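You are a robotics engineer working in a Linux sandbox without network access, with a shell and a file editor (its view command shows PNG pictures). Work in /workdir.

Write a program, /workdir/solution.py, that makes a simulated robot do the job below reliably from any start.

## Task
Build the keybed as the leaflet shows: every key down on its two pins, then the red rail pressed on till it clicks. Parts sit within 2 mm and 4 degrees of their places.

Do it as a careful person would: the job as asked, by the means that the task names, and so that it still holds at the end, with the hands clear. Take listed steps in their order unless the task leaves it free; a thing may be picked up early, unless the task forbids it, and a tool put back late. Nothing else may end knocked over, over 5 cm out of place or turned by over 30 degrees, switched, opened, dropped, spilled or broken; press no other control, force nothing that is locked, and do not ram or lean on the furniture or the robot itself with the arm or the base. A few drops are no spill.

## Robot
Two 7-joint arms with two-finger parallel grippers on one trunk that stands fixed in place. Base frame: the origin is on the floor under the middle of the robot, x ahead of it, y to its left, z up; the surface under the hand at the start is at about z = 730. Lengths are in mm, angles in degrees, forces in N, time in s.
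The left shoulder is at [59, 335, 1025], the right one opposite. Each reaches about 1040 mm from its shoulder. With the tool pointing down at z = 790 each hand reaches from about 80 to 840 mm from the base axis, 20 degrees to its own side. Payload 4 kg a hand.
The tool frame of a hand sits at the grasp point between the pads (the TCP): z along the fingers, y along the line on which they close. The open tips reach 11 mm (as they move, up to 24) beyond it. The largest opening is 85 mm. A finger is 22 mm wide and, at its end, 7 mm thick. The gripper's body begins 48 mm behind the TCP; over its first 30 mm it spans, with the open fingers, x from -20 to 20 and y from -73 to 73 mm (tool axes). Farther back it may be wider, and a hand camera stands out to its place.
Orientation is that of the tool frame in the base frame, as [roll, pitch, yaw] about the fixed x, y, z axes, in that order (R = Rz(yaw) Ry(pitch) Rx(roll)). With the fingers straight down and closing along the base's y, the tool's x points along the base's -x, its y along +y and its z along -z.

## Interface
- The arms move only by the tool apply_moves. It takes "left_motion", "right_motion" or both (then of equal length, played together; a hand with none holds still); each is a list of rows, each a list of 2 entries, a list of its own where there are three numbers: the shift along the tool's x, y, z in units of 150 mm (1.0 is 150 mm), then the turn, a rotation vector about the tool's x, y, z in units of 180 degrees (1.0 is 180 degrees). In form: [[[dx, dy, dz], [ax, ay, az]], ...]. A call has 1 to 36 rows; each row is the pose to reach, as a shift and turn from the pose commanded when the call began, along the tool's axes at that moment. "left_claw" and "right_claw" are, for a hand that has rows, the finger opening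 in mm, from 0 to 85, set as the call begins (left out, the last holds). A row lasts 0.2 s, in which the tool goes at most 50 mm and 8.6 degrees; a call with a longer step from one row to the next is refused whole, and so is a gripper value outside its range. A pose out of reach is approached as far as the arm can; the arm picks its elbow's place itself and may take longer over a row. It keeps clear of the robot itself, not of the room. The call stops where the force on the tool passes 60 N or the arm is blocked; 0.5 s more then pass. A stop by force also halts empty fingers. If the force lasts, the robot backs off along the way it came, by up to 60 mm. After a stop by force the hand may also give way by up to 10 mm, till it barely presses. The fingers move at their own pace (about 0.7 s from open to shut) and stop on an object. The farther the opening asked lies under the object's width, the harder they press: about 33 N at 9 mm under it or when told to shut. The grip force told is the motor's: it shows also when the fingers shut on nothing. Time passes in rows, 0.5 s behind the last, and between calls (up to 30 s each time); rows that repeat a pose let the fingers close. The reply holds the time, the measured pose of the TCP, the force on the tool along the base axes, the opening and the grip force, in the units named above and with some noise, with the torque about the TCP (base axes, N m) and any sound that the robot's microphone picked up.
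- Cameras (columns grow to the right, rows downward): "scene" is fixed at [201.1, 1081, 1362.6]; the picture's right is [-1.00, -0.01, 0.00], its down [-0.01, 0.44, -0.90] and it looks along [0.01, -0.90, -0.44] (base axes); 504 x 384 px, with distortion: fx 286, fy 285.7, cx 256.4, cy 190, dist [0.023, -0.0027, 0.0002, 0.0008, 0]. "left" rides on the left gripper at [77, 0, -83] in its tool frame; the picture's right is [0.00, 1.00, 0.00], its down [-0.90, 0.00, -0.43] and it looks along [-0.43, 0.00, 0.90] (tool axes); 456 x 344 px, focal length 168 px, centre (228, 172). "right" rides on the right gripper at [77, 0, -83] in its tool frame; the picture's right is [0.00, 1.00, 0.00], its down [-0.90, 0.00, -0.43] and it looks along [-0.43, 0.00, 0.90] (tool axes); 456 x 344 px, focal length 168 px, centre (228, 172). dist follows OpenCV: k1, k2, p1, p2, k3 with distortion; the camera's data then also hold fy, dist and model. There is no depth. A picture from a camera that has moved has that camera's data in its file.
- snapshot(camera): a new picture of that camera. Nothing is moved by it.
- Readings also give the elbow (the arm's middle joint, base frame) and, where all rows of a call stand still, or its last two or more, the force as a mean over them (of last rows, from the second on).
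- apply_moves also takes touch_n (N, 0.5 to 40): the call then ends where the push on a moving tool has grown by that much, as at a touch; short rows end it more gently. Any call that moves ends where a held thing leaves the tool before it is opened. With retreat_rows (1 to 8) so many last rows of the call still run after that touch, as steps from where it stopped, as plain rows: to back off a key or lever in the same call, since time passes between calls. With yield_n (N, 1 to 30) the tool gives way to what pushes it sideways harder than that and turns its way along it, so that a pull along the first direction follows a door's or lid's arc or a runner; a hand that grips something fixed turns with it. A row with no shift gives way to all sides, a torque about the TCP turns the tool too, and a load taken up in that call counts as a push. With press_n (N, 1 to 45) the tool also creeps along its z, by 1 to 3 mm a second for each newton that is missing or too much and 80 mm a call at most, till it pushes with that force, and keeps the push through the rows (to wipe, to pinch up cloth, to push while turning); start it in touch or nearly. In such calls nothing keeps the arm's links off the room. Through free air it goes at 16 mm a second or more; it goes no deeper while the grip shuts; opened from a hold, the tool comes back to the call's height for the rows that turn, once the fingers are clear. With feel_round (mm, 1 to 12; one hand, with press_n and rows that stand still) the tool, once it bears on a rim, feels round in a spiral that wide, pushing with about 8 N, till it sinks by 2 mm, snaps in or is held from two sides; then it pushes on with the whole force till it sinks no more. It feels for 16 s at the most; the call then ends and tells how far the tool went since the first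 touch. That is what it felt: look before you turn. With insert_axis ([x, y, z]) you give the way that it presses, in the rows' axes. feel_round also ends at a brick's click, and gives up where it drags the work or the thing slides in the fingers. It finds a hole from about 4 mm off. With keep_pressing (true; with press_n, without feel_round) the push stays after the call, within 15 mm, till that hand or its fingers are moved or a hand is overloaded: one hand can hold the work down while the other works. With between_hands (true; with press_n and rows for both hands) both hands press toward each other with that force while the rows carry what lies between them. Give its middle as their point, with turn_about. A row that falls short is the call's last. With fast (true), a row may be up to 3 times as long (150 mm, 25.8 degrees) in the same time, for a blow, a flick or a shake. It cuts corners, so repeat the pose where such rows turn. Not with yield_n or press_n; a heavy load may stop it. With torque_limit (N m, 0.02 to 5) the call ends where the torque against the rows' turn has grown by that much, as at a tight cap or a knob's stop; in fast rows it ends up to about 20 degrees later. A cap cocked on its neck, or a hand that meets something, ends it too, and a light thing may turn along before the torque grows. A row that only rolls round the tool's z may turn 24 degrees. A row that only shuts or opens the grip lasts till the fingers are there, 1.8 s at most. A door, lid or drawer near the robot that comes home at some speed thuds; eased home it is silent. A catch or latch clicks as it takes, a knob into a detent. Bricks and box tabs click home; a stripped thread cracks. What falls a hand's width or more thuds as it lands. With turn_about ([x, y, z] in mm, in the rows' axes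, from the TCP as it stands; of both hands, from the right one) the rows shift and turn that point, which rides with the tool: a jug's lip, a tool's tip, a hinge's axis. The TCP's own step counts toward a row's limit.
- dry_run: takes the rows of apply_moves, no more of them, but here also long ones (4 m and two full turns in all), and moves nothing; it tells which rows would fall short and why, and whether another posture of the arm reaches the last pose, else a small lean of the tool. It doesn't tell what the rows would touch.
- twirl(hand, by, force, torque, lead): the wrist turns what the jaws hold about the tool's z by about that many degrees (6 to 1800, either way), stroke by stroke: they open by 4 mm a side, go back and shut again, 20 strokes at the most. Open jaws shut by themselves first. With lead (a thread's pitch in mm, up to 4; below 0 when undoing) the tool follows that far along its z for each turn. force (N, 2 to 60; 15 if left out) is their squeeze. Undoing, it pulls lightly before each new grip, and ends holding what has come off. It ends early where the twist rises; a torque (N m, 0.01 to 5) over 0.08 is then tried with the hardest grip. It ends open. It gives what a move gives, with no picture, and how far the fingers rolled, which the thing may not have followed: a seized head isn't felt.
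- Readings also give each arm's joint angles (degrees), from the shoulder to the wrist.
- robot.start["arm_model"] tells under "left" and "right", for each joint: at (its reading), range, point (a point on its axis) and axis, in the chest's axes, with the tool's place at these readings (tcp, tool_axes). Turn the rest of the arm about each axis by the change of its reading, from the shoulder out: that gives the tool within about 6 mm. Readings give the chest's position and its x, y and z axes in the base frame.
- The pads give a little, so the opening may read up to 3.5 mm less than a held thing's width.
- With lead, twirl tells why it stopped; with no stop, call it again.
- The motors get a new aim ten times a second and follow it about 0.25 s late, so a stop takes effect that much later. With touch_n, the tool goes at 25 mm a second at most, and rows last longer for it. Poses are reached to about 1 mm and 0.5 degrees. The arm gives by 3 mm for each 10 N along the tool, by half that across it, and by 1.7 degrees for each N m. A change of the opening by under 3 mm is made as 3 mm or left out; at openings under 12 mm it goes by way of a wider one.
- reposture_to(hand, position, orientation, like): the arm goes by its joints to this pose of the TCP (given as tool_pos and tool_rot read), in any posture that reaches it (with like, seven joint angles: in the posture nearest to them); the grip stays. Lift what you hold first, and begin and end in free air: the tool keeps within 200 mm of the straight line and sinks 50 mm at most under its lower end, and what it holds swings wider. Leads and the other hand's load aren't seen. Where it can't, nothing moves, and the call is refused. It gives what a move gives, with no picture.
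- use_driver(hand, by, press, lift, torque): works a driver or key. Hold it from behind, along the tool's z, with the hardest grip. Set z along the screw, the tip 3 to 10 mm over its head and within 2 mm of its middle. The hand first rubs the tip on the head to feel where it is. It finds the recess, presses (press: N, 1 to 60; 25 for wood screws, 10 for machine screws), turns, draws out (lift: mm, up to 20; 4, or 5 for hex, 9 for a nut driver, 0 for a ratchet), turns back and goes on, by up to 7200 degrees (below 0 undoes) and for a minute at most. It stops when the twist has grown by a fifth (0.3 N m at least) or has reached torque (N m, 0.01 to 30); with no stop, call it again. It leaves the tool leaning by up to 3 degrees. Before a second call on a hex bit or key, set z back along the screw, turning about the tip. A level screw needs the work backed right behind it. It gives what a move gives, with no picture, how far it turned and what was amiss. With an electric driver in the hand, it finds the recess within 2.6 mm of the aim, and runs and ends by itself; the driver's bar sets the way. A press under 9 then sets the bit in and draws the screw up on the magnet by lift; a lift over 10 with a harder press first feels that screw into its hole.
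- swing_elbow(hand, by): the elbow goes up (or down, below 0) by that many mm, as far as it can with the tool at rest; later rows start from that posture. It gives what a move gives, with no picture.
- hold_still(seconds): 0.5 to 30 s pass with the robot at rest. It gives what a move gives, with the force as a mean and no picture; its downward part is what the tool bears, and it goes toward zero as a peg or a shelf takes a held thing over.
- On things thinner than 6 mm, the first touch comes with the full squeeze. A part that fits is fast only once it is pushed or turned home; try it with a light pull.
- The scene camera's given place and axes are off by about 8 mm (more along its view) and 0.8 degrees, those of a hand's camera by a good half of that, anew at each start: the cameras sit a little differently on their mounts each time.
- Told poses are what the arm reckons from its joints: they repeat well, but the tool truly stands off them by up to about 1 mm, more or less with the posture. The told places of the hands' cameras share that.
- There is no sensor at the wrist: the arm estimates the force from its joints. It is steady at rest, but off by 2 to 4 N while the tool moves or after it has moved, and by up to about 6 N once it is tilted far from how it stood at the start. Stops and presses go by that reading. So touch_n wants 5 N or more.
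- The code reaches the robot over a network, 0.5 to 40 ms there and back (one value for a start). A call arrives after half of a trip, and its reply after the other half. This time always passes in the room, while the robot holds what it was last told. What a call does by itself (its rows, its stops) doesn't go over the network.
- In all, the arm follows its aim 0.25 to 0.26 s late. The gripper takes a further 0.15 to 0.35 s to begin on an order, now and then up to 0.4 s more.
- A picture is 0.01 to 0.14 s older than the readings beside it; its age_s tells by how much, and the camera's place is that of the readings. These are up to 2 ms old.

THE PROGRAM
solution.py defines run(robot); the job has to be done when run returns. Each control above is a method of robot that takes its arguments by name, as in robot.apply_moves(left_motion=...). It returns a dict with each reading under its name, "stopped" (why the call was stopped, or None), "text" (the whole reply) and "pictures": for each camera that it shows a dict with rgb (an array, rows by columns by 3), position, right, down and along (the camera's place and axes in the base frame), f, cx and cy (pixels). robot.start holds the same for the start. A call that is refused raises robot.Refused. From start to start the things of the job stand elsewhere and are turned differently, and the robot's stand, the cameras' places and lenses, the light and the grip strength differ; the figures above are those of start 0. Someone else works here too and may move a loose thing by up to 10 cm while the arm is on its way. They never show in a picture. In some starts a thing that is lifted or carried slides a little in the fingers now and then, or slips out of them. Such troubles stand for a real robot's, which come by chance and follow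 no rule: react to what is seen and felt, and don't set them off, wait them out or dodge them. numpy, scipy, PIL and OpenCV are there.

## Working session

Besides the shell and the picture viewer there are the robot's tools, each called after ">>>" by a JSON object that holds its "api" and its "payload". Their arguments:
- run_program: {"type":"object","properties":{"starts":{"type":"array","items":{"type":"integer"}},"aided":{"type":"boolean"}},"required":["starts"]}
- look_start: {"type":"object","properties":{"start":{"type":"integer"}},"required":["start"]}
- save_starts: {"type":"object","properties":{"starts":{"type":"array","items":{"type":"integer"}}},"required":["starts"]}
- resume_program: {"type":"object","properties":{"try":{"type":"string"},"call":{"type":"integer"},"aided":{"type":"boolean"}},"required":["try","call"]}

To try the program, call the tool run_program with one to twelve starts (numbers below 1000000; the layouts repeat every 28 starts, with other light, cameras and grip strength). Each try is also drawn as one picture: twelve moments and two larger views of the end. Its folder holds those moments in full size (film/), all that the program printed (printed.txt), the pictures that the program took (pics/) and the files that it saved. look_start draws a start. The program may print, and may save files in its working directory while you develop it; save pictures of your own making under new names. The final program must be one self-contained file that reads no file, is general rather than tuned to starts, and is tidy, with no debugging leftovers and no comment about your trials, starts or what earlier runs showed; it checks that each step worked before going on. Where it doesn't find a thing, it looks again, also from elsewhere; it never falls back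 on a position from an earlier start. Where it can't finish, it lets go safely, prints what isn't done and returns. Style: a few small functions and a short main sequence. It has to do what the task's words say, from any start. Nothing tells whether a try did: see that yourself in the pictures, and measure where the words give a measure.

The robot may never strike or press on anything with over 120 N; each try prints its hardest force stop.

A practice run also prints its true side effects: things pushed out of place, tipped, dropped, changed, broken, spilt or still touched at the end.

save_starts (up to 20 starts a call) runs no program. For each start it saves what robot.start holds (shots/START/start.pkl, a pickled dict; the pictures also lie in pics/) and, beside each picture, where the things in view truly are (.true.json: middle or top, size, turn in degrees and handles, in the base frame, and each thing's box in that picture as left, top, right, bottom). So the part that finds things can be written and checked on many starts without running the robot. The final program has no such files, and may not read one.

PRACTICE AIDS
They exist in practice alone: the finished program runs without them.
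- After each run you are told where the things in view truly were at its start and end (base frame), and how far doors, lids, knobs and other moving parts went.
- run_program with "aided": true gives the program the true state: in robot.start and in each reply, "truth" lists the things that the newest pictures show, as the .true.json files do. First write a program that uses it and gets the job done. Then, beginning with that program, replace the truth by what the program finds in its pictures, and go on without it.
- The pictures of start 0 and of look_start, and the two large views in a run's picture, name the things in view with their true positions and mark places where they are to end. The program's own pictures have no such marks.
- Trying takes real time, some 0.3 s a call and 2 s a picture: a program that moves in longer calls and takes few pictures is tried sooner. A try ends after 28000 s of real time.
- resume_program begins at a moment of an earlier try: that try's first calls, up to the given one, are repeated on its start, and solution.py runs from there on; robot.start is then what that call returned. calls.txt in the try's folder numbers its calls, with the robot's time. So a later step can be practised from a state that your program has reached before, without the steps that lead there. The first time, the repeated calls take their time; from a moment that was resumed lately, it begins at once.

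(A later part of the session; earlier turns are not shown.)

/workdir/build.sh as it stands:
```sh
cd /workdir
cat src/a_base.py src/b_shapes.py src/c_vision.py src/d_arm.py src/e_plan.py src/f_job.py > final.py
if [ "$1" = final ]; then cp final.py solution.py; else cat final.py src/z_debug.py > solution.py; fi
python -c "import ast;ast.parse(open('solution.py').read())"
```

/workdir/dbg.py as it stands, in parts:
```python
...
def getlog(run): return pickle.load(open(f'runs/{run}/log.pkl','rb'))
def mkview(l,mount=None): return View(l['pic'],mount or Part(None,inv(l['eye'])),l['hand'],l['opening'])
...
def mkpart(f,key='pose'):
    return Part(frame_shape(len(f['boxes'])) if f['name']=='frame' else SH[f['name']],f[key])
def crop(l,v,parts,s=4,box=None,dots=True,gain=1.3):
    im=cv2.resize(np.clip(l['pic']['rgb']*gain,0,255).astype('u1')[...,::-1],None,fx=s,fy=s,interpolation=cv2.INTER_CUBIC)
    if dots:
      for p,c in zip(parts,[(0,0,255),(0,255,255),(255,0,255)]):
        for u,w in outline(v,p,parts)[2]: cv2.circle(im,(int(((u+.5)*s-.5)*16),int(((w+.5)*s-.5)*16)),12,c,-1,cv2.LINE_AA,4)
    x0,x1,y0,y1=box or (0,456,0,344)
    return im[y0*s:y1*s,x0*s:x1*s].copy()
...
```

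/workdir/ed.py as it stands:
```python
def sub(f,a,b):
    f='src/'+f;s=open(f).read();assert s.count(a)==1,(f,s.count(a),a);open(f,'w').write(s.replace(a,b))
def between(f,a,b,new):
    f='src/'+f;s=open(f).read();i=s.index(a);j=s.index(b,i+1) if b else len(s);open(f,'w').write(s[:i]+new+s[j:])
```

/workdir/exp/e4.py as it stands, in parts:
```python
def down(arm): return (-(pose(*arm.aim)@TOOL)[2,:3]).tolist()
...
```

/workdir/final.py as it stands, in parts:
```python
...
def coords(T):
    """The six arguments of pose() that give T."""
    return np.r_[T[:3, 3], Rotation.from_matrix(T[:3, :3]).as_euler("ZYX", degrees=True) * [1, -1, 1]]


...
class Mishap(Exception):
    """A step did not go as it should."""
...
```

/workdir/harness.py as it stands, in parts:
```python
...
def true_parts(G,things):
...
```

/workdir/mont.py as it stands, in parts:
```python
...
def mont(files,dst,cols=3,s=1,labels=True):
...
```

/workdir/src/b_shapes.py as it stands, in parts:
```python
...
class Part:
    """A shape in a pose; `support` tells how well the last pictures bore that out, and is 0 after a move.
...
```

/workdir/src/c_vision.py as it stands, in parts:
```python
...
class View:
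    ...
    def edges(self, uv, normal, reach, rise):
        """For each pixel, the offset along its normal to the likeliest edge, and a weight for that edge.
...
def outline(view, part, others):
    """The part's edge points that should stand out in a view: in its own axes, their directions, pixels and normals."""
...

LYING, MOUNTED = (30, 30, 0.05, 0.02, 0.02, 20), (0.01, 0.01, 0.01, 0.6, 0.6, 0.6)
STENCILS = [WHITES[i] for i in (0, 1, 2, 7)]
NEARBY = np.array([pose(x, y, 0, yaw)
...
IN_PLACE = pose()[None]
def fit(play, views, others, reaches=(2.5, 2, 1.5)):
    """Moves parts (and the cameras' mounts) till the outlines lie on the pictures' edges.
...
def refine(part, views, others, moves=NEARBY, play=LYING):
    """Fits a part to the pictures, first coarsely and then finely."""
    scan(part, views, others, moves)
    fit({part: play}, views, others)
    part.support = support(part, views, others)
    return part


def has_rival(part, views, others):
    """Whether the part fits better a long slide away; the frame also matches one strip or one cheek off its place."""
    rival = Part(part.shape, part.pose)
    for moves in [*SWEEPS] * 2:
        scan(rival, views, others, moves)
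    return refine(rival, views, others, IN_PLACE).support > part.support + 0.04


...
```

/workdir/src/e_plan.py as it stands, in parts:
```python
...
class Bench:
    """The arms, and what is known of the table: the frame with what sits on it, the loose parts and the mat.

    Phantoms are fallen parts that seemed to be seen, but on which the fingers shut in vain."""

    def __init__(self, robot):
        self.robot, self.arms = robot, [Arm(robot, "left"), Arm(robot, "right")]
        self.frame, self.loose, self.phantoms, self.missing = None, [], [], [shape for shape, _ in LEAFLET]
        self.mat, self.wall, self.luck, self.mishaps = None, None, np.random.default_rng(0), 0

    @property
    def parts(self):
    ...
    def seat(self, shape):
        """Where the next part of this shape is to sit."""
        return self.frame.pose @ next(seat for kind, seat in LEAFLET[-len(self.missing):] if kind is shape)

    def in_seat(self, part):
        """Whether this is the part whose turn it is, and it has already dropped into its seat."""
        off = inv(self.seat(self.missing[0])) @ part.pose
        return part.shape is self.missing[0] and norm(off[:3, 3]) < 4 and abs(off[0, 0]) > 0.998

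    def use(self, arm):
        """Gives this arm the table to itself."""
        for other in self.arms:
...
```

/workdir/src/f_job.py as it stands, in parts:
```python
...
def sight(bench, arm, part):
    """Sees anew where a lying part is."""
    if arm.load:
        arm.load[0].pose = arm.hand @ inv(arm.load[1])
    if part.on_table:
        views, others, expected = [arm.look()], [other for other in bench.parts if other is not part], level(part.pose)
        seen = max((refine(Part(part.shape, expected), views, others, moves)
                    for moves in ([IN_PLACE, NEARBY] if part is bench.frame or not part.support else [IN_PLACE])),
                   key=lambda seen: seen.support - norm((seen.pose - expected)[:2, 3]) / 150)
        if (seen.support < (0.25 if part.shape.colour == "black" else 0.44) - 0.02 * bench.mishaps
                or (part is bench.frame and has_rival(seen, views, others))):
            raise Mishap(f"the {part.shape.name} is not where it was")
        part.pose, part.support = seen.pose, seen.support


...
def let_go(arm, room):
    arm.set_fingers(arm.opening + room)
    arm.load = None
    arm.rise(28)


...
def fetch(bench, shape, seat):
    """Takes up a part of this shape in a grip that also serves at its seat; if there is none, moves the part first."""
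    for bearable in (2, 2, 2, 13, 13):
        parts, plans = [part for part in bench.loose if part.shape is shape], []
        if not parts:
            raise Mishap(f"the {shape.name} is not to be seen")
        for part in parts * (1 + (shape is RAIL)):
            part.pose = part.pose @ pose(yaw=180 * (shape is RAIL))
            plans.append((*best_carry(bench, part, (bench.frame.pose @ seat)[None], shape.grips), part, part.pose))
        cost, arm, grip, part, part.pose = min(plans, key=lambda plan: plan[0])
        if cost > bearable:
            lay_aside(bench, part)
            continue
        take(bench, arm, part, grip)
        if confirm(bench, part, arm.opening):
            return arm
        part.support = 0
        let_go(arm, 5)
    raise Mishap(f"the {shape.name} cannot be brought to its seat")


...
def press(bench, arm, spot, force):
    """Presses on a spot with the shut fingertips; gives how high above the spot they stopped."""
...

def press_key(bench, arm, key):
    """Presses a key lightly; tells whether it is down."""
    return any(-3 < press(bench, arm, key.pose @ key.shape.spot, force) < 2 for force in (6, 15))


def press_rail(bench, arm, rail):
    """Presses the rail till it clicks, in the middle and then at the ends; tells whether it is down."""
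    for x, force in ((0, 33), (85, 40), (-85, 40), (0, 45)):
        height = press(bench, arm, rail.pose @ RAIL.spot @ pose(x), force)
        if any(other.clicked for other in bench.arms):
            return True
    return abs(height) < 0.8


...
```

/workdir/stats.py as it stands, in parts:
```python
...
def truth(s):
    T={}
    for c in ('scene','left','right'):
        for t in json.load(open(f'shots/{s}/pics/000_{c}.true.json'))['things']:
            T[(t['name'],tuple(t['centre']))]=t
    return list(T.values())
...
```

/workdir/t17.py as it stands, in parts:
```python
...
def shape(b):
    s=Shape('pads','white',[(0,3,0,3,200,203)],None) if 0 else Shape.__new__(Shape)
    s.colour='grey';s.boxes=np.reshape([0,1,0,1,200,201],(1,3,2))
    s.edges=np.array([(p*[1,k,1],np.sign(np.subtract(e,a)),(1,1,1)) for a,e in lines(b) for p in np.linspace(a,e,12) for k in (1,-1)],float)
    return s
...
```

```bash
cd /workdir && sed -n '786,812p;855,866p' runs/034_start431/log.txt | cut -c1-230; grep -h "refine view.*frame" runs/03[24]*/log.txt runs/02[45]*/log.txt | awk '{print $NF}' | sort -n | uniq -c | head -14 | tr '\n' ';'
```

```text
[887]   refine view 253 rail moved [5.8, 0.6, 0.0, 0.0, 0.0, 0.0] at [683.4, -311.6, 730.0, -26.5, 0.0, 0.0] support 0.46
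[888]   follow right [688.4, -314.5, 810.2, -26.3, 29.9, -0.2] {'right_claw': 34.0} err [-0.2, -0.2, 0.2, 0.1, -0.1, -0.1] stop  F [-0.3, 1.7, 0.6] open 34.0 
[889]   follow right [694.1, -316.9, 792.4, -26.5, 30.0, 0.0] {} err [-0.4, 0.2, 0.5, 0.1, 0.2, 0.1] stop  F [-0.2, 1.3, 1.3] open 34.0 
[890]   follow right [694.1, -316.9, 764.4, -26.5, 30.0, 0.0] {'touch_n': 8} err [-0.3, -0.3, -0.9, 0.1, 0.2, 0.0] stop  F [-0.4, 2.8, 1.4] open 34.0 
[891]   follow right [694.1, -316.9, 764.4, -26.5, 30.0, 0.0] {'right_claw': 0.0} err [0.1, -0.3, -0.0, 0.1, 0.2, 0.1] stop  F [0.6, 3.1, 1.8] open 24.0 
[891] confirm rail 24.0 True 0s
[893]   follow right [737.9, 27.1, 822.8, -271.5, 30.2, -0.0] {} err [-0.4, -0.9, 0.3, -0.2, 0.1, 0.0] stop  F [1.0, -2.4, -3.6] open 24.0 
[894]   refine view 254 frame moved [-0.7, 0.5, -0.0, -0.2, -0.0, 0.0] at [673.0, 17.3, 730.0, -1.7, -0.0, 0.0] support 0.47
[894]   refine view 254 frame moved [-0.7, 0.5, -0.0, -0.2, -0.0, 0.0] at [673.0, 17.3, 730.0, -1.7, -0.0, 0.0] support 0.47
[894]   refine view 254 frame moved [0.5, 0.5, -0.0, -0.0, -0.0, 0.0] at [673.0, 17.3, 730.0, -1.7, -0.0, 0.0] support 0.47
[895]   follow right [737.3, 27.3, 813.9, -271.7, 30.2, 0.0] {'touch_n': 8} err [0.0, -0.6, 0.1, 0.0, 0.1, 0.1] stop  F [-0.5, -1.0, -2.7] open 24.0 
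[896]   follow right [737.3, 27.3, 808.9, -271.7, 30.2, 0.0] {'touch_n': 8} err [0.5, -0.5, -0.1, 0.0, 0.1, 0.1] stop  F [0.9, -0.9, -1.5] open 24.0 
[897]   follow right [737.3, 27.3, 789.9, -271.7, 30.2, 0.0] {'touch_n': 6} err [4.6, -0.2, 8.7, 0.1, -0.1, 0.1] stop row 11 (right hand): the force on the tool change F [2.4, -2.1, -0.1] open 24.0 
[897] set_on [-0.4, -0.2, 11.8, 0.1, -0.1, -0.0] True
[898]   follow right [737.5, 27.5, 799.7, -271.7, 30.2, 0.0] {'press_n': 8, 'insert_axis': [0.5035865481016387, -0.0005761750337975324, 0.8639445911592982], 'feel_round': 3} err [-8.1, -0.1, -1.8, -0.8, -1.0, -0.4] stop row 3 (rig
[898] felt [-6.5, -0.0, 6.3, -0.8, -1.0, 0.1] ): it sank and bears again, or is held fro
[899]   follow right [737.4, 21.4, 794.0, -272.6, 29.2, 0.1] {'press_n': 8, 'insert_axis': [0.4878596591387322, -0.001523535662677905, 0.8729207477337931], 'feel_round': 3} err [-6.9, -4.6, 3.1, -0.3, 0.2, -0.5] stop  F [3.5, 2.3,
[899] felt [-14.0, -4.6, 5.6, -1.4, -0.8, -0.2] 
[900]   follow right [737.4, 21.4, 794.0, -272.6, 29.2, 0.1] {'press_n': 5, 'insert_axis': [-0.4878596591387322, 0.001523535662677905, -0.8729207477337931]} err [-3.8, -1.4, 9.5, -0.2, 0.0, 0.0] stop  F [1.7, 0.4, -2.7] open 24.0 
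[900] felt [-14.5, -1.3, 12.7, -1.0, -1.0, 0.2] 
[901]   follow right [738.5, 13.4, 830.4, -272.8, 29.2, 0.2] {} err [-0.4, -0.0, 0.0, 0.0, 0.1, -0.0] stop  F [0.1, -0.7, -3.7] open 24.0 
[902]   follow right [737.3, 27.3, 822.9, -271.7, 30.2, 0.0] {} err [0.2, -0.1, 0.1, -0.1, -0.0, -0.0] stop  F [1.4, -0.2, -1.4] open 24.0 
[903]   refine view 255 frame moved [-1.1, 0.5, -0.0, 0.0, -0.0, 0.0] at [671.8, 17.7, 730.0, -1.7, -0.0, 0.0] support 0.43
[903]   refine view 255 frame moved [-1.1, 0.5, -0.0, 0.0, -0.0, 0.0] at [671.8, 17.7, 730.0, -1.7, -0.0, 0.0] support 0.43
[903] MISHAP the frame is not where it was
[903] put_down right
[904]   follow right [537.9, 61.9, 794.4, -260.0, 30.2, -0.0] {} err [0.9, 0.4, 0.4, -0.2, 0.0, -0.0] stop  F [1.1, -0.6, -1.7] open 24.0 
[966]   refine view 277 frame moved [0.6, -0.3, -0.0, -0.0, 0.0, -0.0] at [674.0, 16.7, 730.0, -1.5, 0.0, -0.0] support 0.69
[966]   refine view 277 frame moved [0.6, -0.3, -0.0, -0.0, 0.0, -0.0] at [674.0, 16.7, 730.0, -1.5, 0.0, -0.0] support 0.69
[966]   refine view 277 frame moved [0.5, 0.5, -0.0, 0.0, -0.0, -0.0] at [674.0, 16.7, 730.0, -1.5, -0.0, -0.0] support 0.7
[967]   follow left [738.9, 51.1, 814.1, 268.5, 30.3, 0.0] {'touch_n': 8} err [-0.4, -0.1, -0.1, -0.1, 0.1, 0.0] stop  F [2.1, 0.0, 0.2] open 24.0 
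[968]   follow left [738.9, 51.1, 809.1, 268.5, 30.3, 0.0] {'touch_n': 8} err [-0.2, -0.4, 0.3, -0.1, 0.1, -0.1] stop  F [1.4, 0.4, -0.3] open 24.0 
[969]   follow left [738.9, 51.1, 790.1, 268.5, 30.3, 0.0] {'touch_n': 6} err [2.7, -0.4, 4.4, -0.0, 0.3, -0.2] stop row 14 (left hand): the force on the tool changed F [1.1, -0.5, -0.5] open 24.0 
[969] set_on [-0.3, 0.6, 7.3, -0.1, -0.3, 0.2] True
[970]   follow left [738.9, 51.1, 795.2, 268.5, 30.3, 0.0] {'press_n': 8, 'insert_axis': [0.5048166248711468, -4.173154810604984e-08, 0.8632266071279903], 'feel_round': 3} err [-2.7, -0.1, -4.3, -0.7, 0.5, -0.7] stop row 3 (left h
[970] felt [-0.1, 0.9, 2.3, -1.0, -0.5, 0.3] : it sank and bears again, or is held from
[971]   follow left [738.8, 51.3, 790.1, 267.7, 30.8, -0.3] {'left_claw': 29.0} err [0.0, -0.0, 0.0, -0.0, -0.0, -0.0] stop  F [1.2, -1.4, 0.5] open 29.2 
[971] MISHAP TEST lost in the seat
[972]   follow left [738.8, 51.3, 790.1, 267.7, 30.8, -0.3] {'left_claw': 41.2} err [0.0, -0.0, 0.0, -0.0, -0.0, -0.0] stop  F [1.2, -1.5, 0.5] open 41.2 
      1 0.13;      1 0.16;      1 0.2;      1 0.21;      2 0.22;      1 0.27;      2 0.35;      3 0.38;      3 0.39;      3 0.42;      2 0.43;      1 0.45;      7 0.46;      5 0.47;
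```

```bash
cd /workdir && cat > t51.py <<'E'
from dbg import *
L=getlog('034_start431');l=L[253];v=mkview(l);f=l['fits'][0]
print([ (coords(f['before']).round(1),coords(f['pose']).round(1),f['support']) for f in l['fits']])
mont([crop(l,v,[mkpart(f,'before'),mkpart(f)],3,(100,356,0,344),gain=1.1),crop(l,v,[],3,(100,356,0,344),gain=1.1)],'v/a.png',2)
E
python t51.py; grep -h "refine view.* rail" runs/03[24]*/log.txt runs/02[45]*/log.txt | sed 's/.*moved \[\([^,]*\), \([^,]*\),.*support/\1 \2/' | sort -n | tr '\n' ';'
```

```text
[(array([ 677.9, -309.5,  730. ,  -26.5,   -0. ,    0. ]), array([ 683.4, -311.6,  730. ,  -26.5,    0. ,    0. ]), np.float64(0.45739955148020284))]
-2.5 -0.0 0.74;-1.7 0.4 0.69;-1.7 0.4 0.69;-1.6 0.1 0.65;-1.6 0.1 0.74;-1.3 -0.0 0.73;-1.3 -0.3 0.51;-1.1 -0.1 0.73;-0.9 -1.4 0.69;-0.9 -1.4 0.69;-0.8 -0.2 0.72;-0.7 0.2 0.76;-0.7 0.2 0.76;-0.6 -0.1 0.75;-0.6 -0.1 0.78;-0.6 -0.2 0.73;-0.6 -0.2 0.73;-0.6 0.0 0.71;-0.4 -0.2 0.68;-0.4 -0.2 0.76;-0.4 0.2 0.6;-0.3 -0.1 0.73;-0.3 -0.6 0.7;-0.3 -0.6 0.7;-0.2 -0.0 0.7;-0.2 0.0 0.73;-0.2 0.4 0.64;-0.1 -0.2 0.69;-0.0 -0.0 0.71;-0.0 0.3 0.67;0.0 0.1 0.65;0.0 0.4 0.75;0.1 -0.2 0.71;0.1 -0.2 0.73;0.2 -0.6 0.75;0.2 -0.6 0.75;0.2 0.0 0.8;0.2 0.4 0.73;0.4 -0.1 0.7;0.4 0.3 0.74;0.6 -0.1 0.74;0.6 -0.1 0.74;0.6 0.0 0.65;0.7 -0.1 0.74;0.7 -0.6 0.7;0.9 0.0 0.67;1.0 0.5 0.72;1.9 0.7 0.73;4.3 -0.1 0.73;5.8 0.6 0.46;
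```

View /workdir/v/a.png

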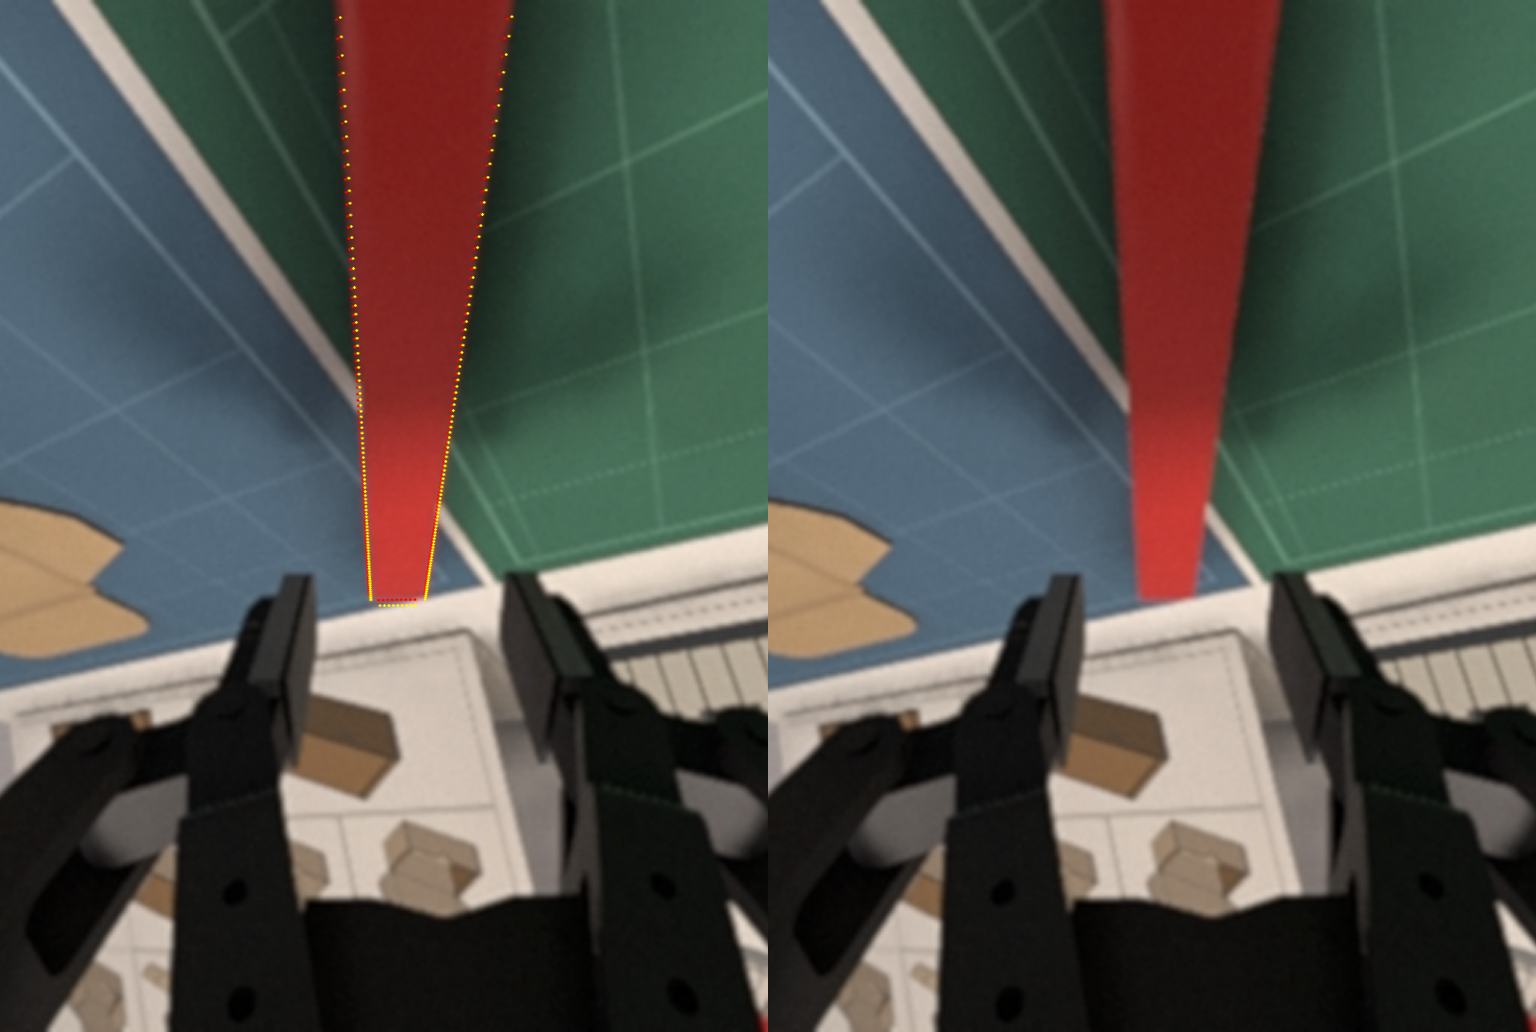

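```bash
cd /workdir && cat > t52.py <<'E'
from dbg import *
np.set_printoptions(suppress=True,linewidth=170)
L=getlog('034_start431');l=L[253];v=mkview(l);f=l['fits'][0]
p=mkpart(f,'before')
for reach in (2.5,2,1.5):
    pts,al,uv,n=outline(v,p,[]);o,w=v.edges(uv,n,reach,False);e=al[:,0]==0
    print(coords(inv(f['before'])@p.pose).round(2),e.sum(),(~e).sum(),'end',o[e].round(1),w[e].round(1)[:3],'side',np.percentile(o[~e],[5,50,95]).round(2))
    fit({p:LYING},[v],[],(reach,))
print(coords(inv(f['before'])@p.pose).round(2))
E
python t52.py
```

```text
[ 0. -0.  0. -0. -0.  0.] 9 182 end [ 0.2 -2.6  0.1 -2.  -1.8 -1.5 -1.  -0.6 -0.3] [0.8 0.9 0.8] side [-1.27 -0.08  0.53]
[ 2.6   0.48  0.03  0.05 -0.    0.  ] 9 184 end [-1.9 -1.7 -1.4 -1.1 -0.9 -0.5  0.   0.3  0.8] [0.9 0.9 0.9] side [-0.8  -0.33  0.4 ]
[ 5.12  0.54  0.04  0.   -0.    0.  ] 9 188 end [-1.1 -0.9 -0.6 -0.3 -0.   0.3  0.8  1.1  1.6] [0.9 0.9 0.9] side [-0.94 -0.3   0.35]
[ 5.71  0.56  0.05  0.01 -0.    0.  ]
```

```bash
cd /workdir && python - <<'E'
from ed import *
sub('c_vision.py','''LYING, MOUNTED = (30, 30, 0.05, 0.02, 0.02, 20), (0.01, 0.01, 0.01, 0.6, 0.6, 0.6)
''','''LYING, UNMOVED = (30, 30, 0.05, 0.02, 0.02, 20), (0.7, 0.7, 0.05, 0.02, 0.02, 20)
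MOUNTED = (0.01, 0.01, 0.01, 0.6, 0.6, 0.6)
''')
between('f_job.py','''        seen = max((refine(Part(part.shape, expected)''','''            raise Mishap(f"the {part.shape.name} is not where''','''        fits = [refine(Part(part.shape, expected), views, others, IN_PLACE, UNMOVED)]
        if part is bench.frame or not part.support:
            fits.append(refine(Part(part.shape, expected), views, others))
        seen = max(fits, key=lambda seen: seen.support - norm((seen.pose - expected)[:2, 3]) / 150)
        least = {"black": 0.25, "tan": 0.35}.get(part.shape.colour, 0.44) - 0.02 * bench.mishaps
        if seen.support < least or (part is bench.frame and has_rival(seen, views, others)):
''')
sub('f_job.py','''        part.support = 0
        let_go(arm, 5)
''','''        let_go(arm, 5)
''')
between('e_plan.py','    def in_seat','    def use','''    def in_seat(self, part):
        """Whether the part whose turn it is has dropped onto its pins, and may yet be pressed home from there."""
        off = inv(self.seat(self.missing[0])) @ part.pose
        return (part.shape is self.missing[0] and self.mishaps < 6
                and norm(off[:3, 3] * [1, 1, 0.6]) < 4 and abs(off[0, 0]) > 0.998)

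''')
between('f_job.py','def press_key','def press_rail','''def press_key(bench, arm, key):
    """Presses a key lightly; tells whether it is down."""
    for force in (6, 15):
        height = press(bench, arm, key.pose @ key.shape.spot, force)
        if -3 < height < 2:
            return True
    if height < 0:
        bench.phantoms.append(Part(key.shape, key.pose))
    return False


''')
sub('e_plan.py','''Phantoms are fallen parts that seemed to be seen, but on which the fingers shut in vain."""''','''Phantoms are fallen parts that seemed to be seen, but that the fingers did not find."""''')
E
cat > t53.py <<'E'
from dbg import *
import collections
np.set_printoptions(suppress=True,linewidth=170)
R=collections.defaultdict(list)
for run in sorted(glob.glob('runs/032*')+glob.glob('runs/034*')+glob.glob('runs/025*')):
    for l in getlog(run[5:]):
        if not l['fits'] or l['fits'][0]['support']<0.3: continue
        f=l['fits'][0];v=mkview(l)
        a,b=[refine(mkpart(f,'before'),[v],[],IN_PLACE,pl) for pl in (LYING,UNMOVED)]
        R[a.shape.colour].append(np.r_[abs(coords(inv(a.pose)@b.pose)[[0,1]]),b.support-a.support,abs(coords(inv(f['before'])@a.pose)[0])])
for k,r in R.items():
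    r=np.array(r);print(k,len(r),'dx',np.percentile(r[:,0],[50,95,100]).round(2),'dy',np.percentile(r[:,1],[50,95,100]).round(2),'dsup',np.percentile(r[:,2],[0,5,50,100]).round(2),'x shift',np.percentile(r[:,3],[50,95,100]).round(2))
E
timeout 550 python t53.py; sed -n 1,25p src/f_job.py
```

```text
white 231 dx [0.01 0.09 0.45] dy [0.   0.02 0.38] dsup [-0.01 -0.   -0.    0.01] x shift [0.23 1.08 1.92]
tan 381 dx [0.   0.04 0.34] dy [0.   0.02 0.14] dsup [-0.01 -0.    0.    0.01] x shift [0.27 1.31 3.59]
black 164 dx [0.07 0.94 3.08] dy [0.02 0.13 1.04] dsup [-0.06 -0.03 -0.    0.05] x shift [0.37 1.32 3.47]
red 32 dx [0.07 1.34 5.78] dy [0.   0.01 0.02] dsup [-0.12 -0.08 -0.    0.01] x shift [0.59 1.77 5.79]


# ---------------------------------------------------------------- handling

def sight(bench, arm, part):
    """Sees anew where a lying part is."""
    if arm.load:
        arm.load[0].pose = arm.hand @ inv(arm.load[1])
    if part.on_table:
        views, others, expected = [arm.look()], [other for other in bench.parts if other is not part], level(part.pose)
        fits = [refine(Part(part.shape, expected), views, others, IN_PLACE, UNMOVED)]
        if part is bench.frame or not part.support:
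            fits.append(refine(Part(part.shape, expected), views, others))
        seen = max(fits, key=lambda seen: seen.support - norm((seen.pose - expected)[:2, 3]) / 150)
        least = {"black": 0.25, "tan": 0.35}.get(part.shape.colour, 0.44) - 0.02 * bench.mishaps
        if seen.support < least or (part is bench.frame and has_rival(seen, views, others)):
            raise Mishap(f"the {part.shape.name} is not where it was")
        part.pose, part.support = seen.pose, seen.support


def take(bench, arm, part, grip):
    """Shuts the fingers on a lying part."""
    bench.use(arm).set_fingers(45)
    arm.travel(raised(part.pose @ grip, HOVER))
    sight(bench, arm, part)
```

```bash
cd /workdir && cat stats.py | head -12; ls shots | tr '\n' ' '; cat > t54.py <<'E'
from dbg import *
import collections
np.set_printoptions(suppress=True,linewidth=170)
R=collections.defaultdict(list)
for run in sorted(glob.glob('runs/032*')+glob.glob('runs/034*')+glob.glob('runs/02[45]*')):
    n=int(run.split('start')[1]);T=true_parts(G,truth(n%28))
    for l in getlog(run[5:]):
        if not l['fits'] or l['fits'][0]['support']<0.3 or l['fits'][0]['name'] not in('rail','black key'): continue
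        f=l['fits'][0];v=mkview(l)
        t=min((t for t in T if t.shape.name==f['name']),key=lambda t:norm((t.pose-f['before'])[:2,3]))
        if norm((t.pose-f['before'])[:2,3])>6: continue
        ps=[f['before']]+[refine(mkpart(f,'before'),[v],[],IN_PLACE,pl).pose for pl in (LYING,UNMOVED,(1.2,1.2,0.05,0.02,0.02,20))]
        R[f['name']].append([(inv(f['before'])@p)[0,3]-(inv(f['before'])@t.pose)[0,3] for p in ps])
for k,r in R.items():
    r=np.array(r);print(k,len(r),'mean',r.mean(0).round(2),'sd',r.std(0).round(2),'max',abs(r).max(0).round(1));print(r[abs(r[:,1]-r[:,2])>0.6].round(1))
E
timeout 550 python t54.py
```

```text
import json,pickle,numpy as np
def truth(s):
    T={}
    for c in ('scene','left','right'):
        for t in json.load(open(f'shots/{s}/pics/000_{c}.true.json'))['things']:
            T[(t['name'],tuple(t['centre']))]=t
    return list(T.values())
if __name__=='__main__':
  allp={}
  for s in range(28):
    st=pickle.load(open(f'shots/{s}/start.pkl','rb'))
    T=truth(s)
0 1 10 11 12 13 14 15 16 17 18 19 2 20 21 22 23 24 25 26 27 3 4 5 6 7 8 9 black key 170 mean [0.06 0.1  0.08 0.1 ] sd [0.54 0.67 0.58 0.63] max [1.6 2.1 1.9 2. ]
[[-1.5  0.1 -1.5 -0.1]
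 [-0.5  1.3 -0.2  0.9]
 [-0.1  1.8  1.   1.6]
 [ 0.2 -0.3  0.5  0.5]
 [-0.3 -1.6 -0.6 -1.1]
 [-0.5  0.8 -0.1  0.5]
 [-0.8 -2.1 -1.2 -1.9]
 [ 0.   1.6  0.3  1.4]]
rail 35 mean [0.14 0.22 0.05 0.01] sd [0.6  1.77 0.76 1.01] max [1.4 6.4 1.6 2.4]
[[-0.9 -3.5 -1.1 -2.4]
 [ 0.4  4.7  0.5  1.5]
 [ 0.1 -1.5 -0.3 -0.8]
 [-0.6 -1.9 -1.  -1.5]
 [-0.4 -2.  -0.9 -1.6]
 [ 1.1  3.   1.6  2.4]
 [ 0.6  6.4  0.6  0.7]]
```

```bash
cd /workdir && sh build.sh && awk 'length>120' final.py; python -c "import solution" && cp -r src old/src8; python -c "print([(n,n%28) for n in (504,505,507,509,511,515,516,519,523,524,526,529)])"
```

```text
[(504, 0), (505, 1), (507, 3), (509, 5), (511, 7), (515, 11), (516, 12), (519, 15), (523, 19), (524, 20), (526, 22), (529, 25)]
```

>>> {"api": "run_program", "payload": {"starts": [504,505,507,509,511,515,516,519,523,524,526,529], "aided": false}}

```text
start 504: the program ran to its end; ended at 1103 s after 522 calls; force stops 0; side effects: none; picture: runs/035_start504/film.png
truly, at the start (base frame, mm): keybed frame middle [656.0, 8.0, 747.0], turned -86.0 degrees; low c piano key middle [475.0, -10.0, 738.0], turned -84.0 degrees; black piano key middle [529.0, 271.0, 744.0], turned -87.0 degrees; d piano key middle [602.0, 310.0, 738.0], turned -92.0 degrees; black piano key middle [621.0, -304.0, 744.0], turned -107.0 degrees; e piano key middle [482.0, -78.0, 738.0], turned 90.0 degrees; f piano key middle [477.0, 35.0, 738.0], turned -90.0 degrees; black piano key middle [630.0, 178.0, 744.0], turned -78.0 degrees; g piano key middle [419.0, -197.0, 738.0], turned -141.0 degrees; black piano key middle [755.0, 246.0, 744.0], turned 59.0 degrees; a piano key middle [434.0, 210.0, 738.0], turned -6.0 degrees; black piano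 key middle [488.0, 355.0, 744.0], turned -35.0 degrees; b piano key middle [464.0, -292.0, 738.0], turned -87.0 degrees; high c piano key middle [467.0, 97.0, 738.0], turned -97.0 degrees; key rail middle [631.0, -215.0, 739.0], turned -1.0 degrees; brown mailer left inner wall middle [495.0, -351.0, 731.0], turned to -0.0 degrees (shut 90.0, open 0.0)
truly, at the end (base frame, mm): keybed frame middle [656.0, 8.0, 747.0], turned -87.0 degrees; low c piano key middle [654.0, 90.0, 751.0], turned -86.0 degrees; black piano key middle [680.0, 54.0, 757.0], turned -87.0 degrees; d piano key middle [655.0, 67.0, 751.0], turned -87.0 degrees; black piano key middle [683.0, 13.0, 757.0], turned -87.0 degrees; e piano key middle [657.0, 43.0, 751.0], turned -87.0 degrees; f piano key middle [658.0, 19.0, 751.0], turned -87.0 degrees; black piano key middle [679.0, 82.0, 757.0], turned -87.0 degrees; g piano key middle [660.0, -4.0, 751.0], turned -87.0 degrees; black piano key middle [687.0, -41.0, 757.0], turned -87.0 degrees; a piano key middle [661.0, -27.0, 751.0], turned -86.0 degrees; black piano key middle [684.0, -14.0, 757.0], turned -87.0 degrees; b piano key middle [663.0, -51.0, 751.0], turned -86.0 degrees; high c piano key middle [664.0, -74.0, 751.0], turned -87.0 degrees; key rail middle [720.0, 11.0, 763.0], turned -87.0 degrees; claw arm middle [455.0, 451.0, 759.0], turned -75.0 degrees
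truly, parts that move: brown mailer left inner wall turns from 90 (shut) to 0 (open) degrees: -0 at the start, -0 to -0 on the way, -0 at the end; brown mailer front wall turns from 90 (shut) to 0 (open) degrees: 0 at the start, 0 to 0 on the way, 0 at the end; brown mailer left front ear turns from 90 (shut) to 0 (open) degrees: -0 at the start, -0 to -0 on the way, -0 at the end; brown mailer left back ear turns from 90 (shut) to 0 (open) degrees: 0 at the start, 0 to 0 on the way, 0 at the end; brown mailer left lid wing turns from 90 (shut) to 0 (open) degrees: 0 at the start, 0 to 0 on the way, 0 at the end; brown mailer left outer wall turns from 90 (shut) to 0 (open) degrees: -0 at the start, -0 to -0 on the way, -0 at the end; brown mailer tuck flap turns from 90 (shut) to 0 (open) degrees: -0 at the start, -0 to -0 on the way, -0 at the end; brown mailer right front ear turns from 90 (shut) to 0 (open) degrees: -0 at the start, -0 to -0 on the way, -0 at the end
Trying again: the D key is not where it was
Trying again: the frame is not where it was
Trying again: the frame is not where it was

start 505: the program ran to its end; ended at 1093 s after 524 calls; force stops 0; side effects: none; picture: runs/035_start505/film.png
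truly, at the start (base frame, mm): keybed frame middle [639.0, -180.0, 747.0], turned -90.0 degrees; low c piano key middle [358.0, 6.0, 738.0], turned 174.0 degrees; black piano key middle [448.0, 153.0, 744.0], turned 75.0 degrees; d piano key middle [459.0, -50.0, 738.0], turned -89.0 degrees; black piano key middle [537.0, -503.0, 744.0], turned 83.0 degrees; e piano key middle [459.0, -310.0, 738.0], turned -87.0 degrees; f piano key middle [703.0, -8.0, 738.0], turned 89.0 degrees; black piano key middle [646.0, 130.0, 744.0], turned 61.0 degrees; g piano key middle [459.0, -362.0, 738.0], turned -93.0 degrees; black piano key middle [355.0, -229.0, 744.0], turned -178.0 degrees; a piano key middle [459.0, 2.0, 738.0], turned -92.0 degrees; black piano key middle [734.0, 56.0, 744.0], turned -52.0 degrees; b piano key middle [459.0, -258.0, 738.0], turned -93.0 degrees; high c piano key middle [441.0, -175.0, 738.0], turned -113.0 degrees; key rail middle [643.0, -445.0, 739.0], turned -85.0 degrees; brown mailer left inner wall middle [495.0, -551.0, 731.0], turned to -0.0 degrees (shut 90.0, open 0.0)
truly, at the end (base frame, mm): keybed frame middle [639.0, -180.0, 747.0], turned -90.0 degrees; low c piano key middle [643.0, -98.0, 751.0], turned -90.0 degrees; black piano key middle [666.0, -135.0, 757.0], turned -90.0 degrees; black piano key middle [667.0, -108.0, 757.0], turned -90.0 degrees; black piano key middle [667.0, -231.0, 757.0], turned -90.0 degrees; key rail middle [703.0, -180.0, 763.0], turned 90.0 degrees; model hip block middle [465.0, 390.0, 742.0], turned -78.0 degrees; brown mailer left front ear middle [425.0, -624.0, 731.0], turned to -0.0 degrees (shut 90.0, open 0.0); brown mailer left inner wall middle [495.0, -551.0, 731.0],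 turned to -0.0 degrees (shut 90.0, open 0.0); brown mailer left wall top middle [495.0, -581.0, 731.0], turned to -0.0 degrees (shut 90.0, open 0.0); brown mailer left outer wall middle [495.0, -611.0, 731.0], turned to -0.0 degrees (shut 90.0, open 0.0); claw arm middle [455.0, 251.0, 759.0], turned -75.0 degrees; brown mailer front wall middle [424.0, -715.0, 731.0], turned to 0.0 degrees (shut 90.0, open 0.0); brown mailer left back ear middle [565.0, -624.0, 731.0], turned to 0.0 degrees (shut 90.0, open 0.0); brown mailer middle [495.0, -715.0, 731.0], turned -90.0 degrees; model base middle [617.0, 370.0, 741.0], turned -90.0 degrees
truly, parts that move: brown mailer left inner wall turns from 90 (shut) to 0 (open) degrees: -0 at the start, -0 to -0 on the way, -0 at the end; brown mailer left front ear turns from 90 (shut) to 0 (open) degrees: -0 at the start, -0 to -0 on the way, -0 at the end; brown mailer left lid wing turns from 90 (shut) to 0 (open) degrees: 0 at the start, 0 to 0 on the way, 0 at the end; brown mailer left wall top turns from 90 (shut) to 0 (open) degrees: -0 at the start, -0 to -0 on the way, -0 at the end; brown mailer left outer wall turns from 90 (shut) to 0 (open) degrees: -0 at the start, -0 to -0 on the way, -0 at the end; brown mailer front wall turns from 90 (shut) to 0 (open) degrees: 0 at the start, 0 to 0 on the way, 0 at the end; brown mailer left back ear turns from 90 (shut) to 0 (open) degrees: 0 at the start, 0 to 0 on the way, 0 at the end
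Trying again: the right arm did not arrive: stopped in row 7 (right hand): the held thing left the tool; the commanded pose is now the measured one
Trying again: the right arm did not arrive: stopped in row 10 (right hand): the held thing left the tool; the commanded pose is now the measured one

start 507: the program ran to its end; ended at 721 s after 354 calls; force stops 0; side effects: none; picture: runs/035_start507/film.png
truly, at the start (base frame, mm): keybed frame middle [691.0, -23.0, 747.0], turned -90.0 degrees; low c piano key middle [494.0, -41.0, 738.0], turned -75.0 degrees; black piano key middle [464.0, 199.0, 744.0], turned -99.0 degrees; d piano key middle [482.0, 100.0, 738.0], turned -89.0 degrees; black piano key middle [795.0, -189.0, 744.0], turned -99.0 degrees; e piano key middle [494.0, -202.0, 738.0], turned -90.0 degrees; f piano key middle [513.0, 146.0, 738.0], turned 89.0 degrees; black piano key middle [783.0, 196.0, 744.0], turned -46.0 degrees; g piano key middle [486.0, -328.0, 738.0], turned 151.0 degrees; black piano key middle [462.0, 283.0, 744.0], turned 48.0 degrees; a piano key middle [585.0, 285.0, 738.0], turned -103.0 degrees; black piano key middle [685.0, 178.0, 744.0], turned -92.0 degrees; b piano key middle [501.0, -141.0, 738.0], turned -95.0 degrees; high c piano key middle [493.0, 45.0, 738.0], turned -92.0 degrees; key rail middle [700.0, -335.0, 739.0], turned 126.0 degrees; claw arm middle [505.0, 401.0, 759.0], turned -75.0 degrees
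truly, at the end (base frame, mm): keybed frame middle [675.0, -25.0, 747.0], turned -92.0 degrees; low c piano key middle [680.0, 57.0, 751.0], turned -92.0 degrees; black piano key middle [702.0, -23.0, 757.0], turned -92.0 degrees; d piano key middle [680.0, 33.0, 751.0], turned -92.0 degrees; black piano key middle [701.0, -50.0, 757.0], turned -91.0 degrees; e piano key middle [679.0, 9.0, 751.0], turned -91.0 degrees; f piano key middle [678.0, -14.0, 751.0], turned -91.0 degrees; black piano key middle [701.0, -77.0, 757.0], turned -92.0 degrees; g piano key middle [678.0, -37.0, 751.0], turned -92.0 degrees; black piano key middle [704.0, 46.0, 757.0], turned -92.0 degrees; a piano key middle [677.0, -61.0, 751.0], turned -92.0 degrees; black piano key middle [703.0, 18.0, 757.0], turned -92.0 degrees; b piano key middle [676.0, -84.0, 751.0], turned -92.0 degrees; high c piano key middle [675.0, -108.0, 751.0], turned -92.0 degrees; key rail middle [739.0, -27.0, 763.0], turned -92.0 degrees; brown mailer left front ear middle [475.0, -474.0, 731.0], turned to -0.0 degrees (shut 90.0, open 0.0)
truly, parts that move: brown mailer left front ear turns from 90 (shut) to 0 (open) degrees: -0 at the start, -0 to -0 on the way, -0 at the end; brown mailer left inner wall turns from 90 (shut) to 0 (open) degrees: -0 at the start, -0 to -0 on the way, -0 at the end; brown mailer left lid wing turns from 90 (shut) to 0 (open) degrees: 0 at the start, 0 to 0 on the way, 0 at the end; brown mailer left back ear turns from 90 (shut) to 0 (open) degrees: 0 at the start, 0 to 0 on the way, 0 at the end; brown mailer left outer wall turns from 90 (shut) to 0 (open) degrees: -0 at the start, -0 to -0 on the way, -0 at the end; brown mailer left wall top turns from 90 (shut)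 to 0 (open) degrees: -0 at the start, -0 to -0 on the way, -0 at the end; brown mailer front wall turns from 90 (shut) to 0 (open) degrees: 0 at the start, 0 to 0 on the way, 0 at the end

start 509: the program ran to its end; ended at 829 s after 393 calls; force stops 0; side effects: none; picture: runs/035_start509/film.png
truly, at the start (base frame, mm): keybed frame middle [728.0, -181.0, 747.0], turned -89.0 degrees; low c piano key middle [509.0, -236.0, 738.0], turned -111.0 degrees; black piano key middle [501.0, 60.0, 744.0], turned 92.0 degrees; d piano key middle [484.0, 7.0, 738.0], turned 90.0 degrees; black piano key middle [516.0, -449.0, 744.0], turned -85.0 degrees; e piano key middle [500.0, -313.0, 738.0], turned -90.0 degrees; f piano key middle [555.0, -130.0, 738.0], turned -93.0 degrees; black piano key middle [660.0, 4.0, 744.0], turned 101.0 degrees; g piano key middle [503.0, -370.0, 738.0], turned -83.0 degrees; black piano key middle [578.0, 122.0, 744.0], turned 47.0 degrees; a piano key middle [763.0, 35.0, 738.0], turned 22.0 degrees; black piano key middle [678.0, 96.0, 744.0], turned 143.0 degrees; b piano key middle [549.0, -492.0, 738.0], turned 86.0 degrees; high c piano key middle [529.0, -64.0, 738.0], turned -97.0 degrees; key rail middle [743.0, -482.0, 739.0], turned -40.0 degrees; brown mailer left inner wall middle [545.0, -551.0, 731.0], turned to -0.0 degrees (shut 90.0, open 0.0)
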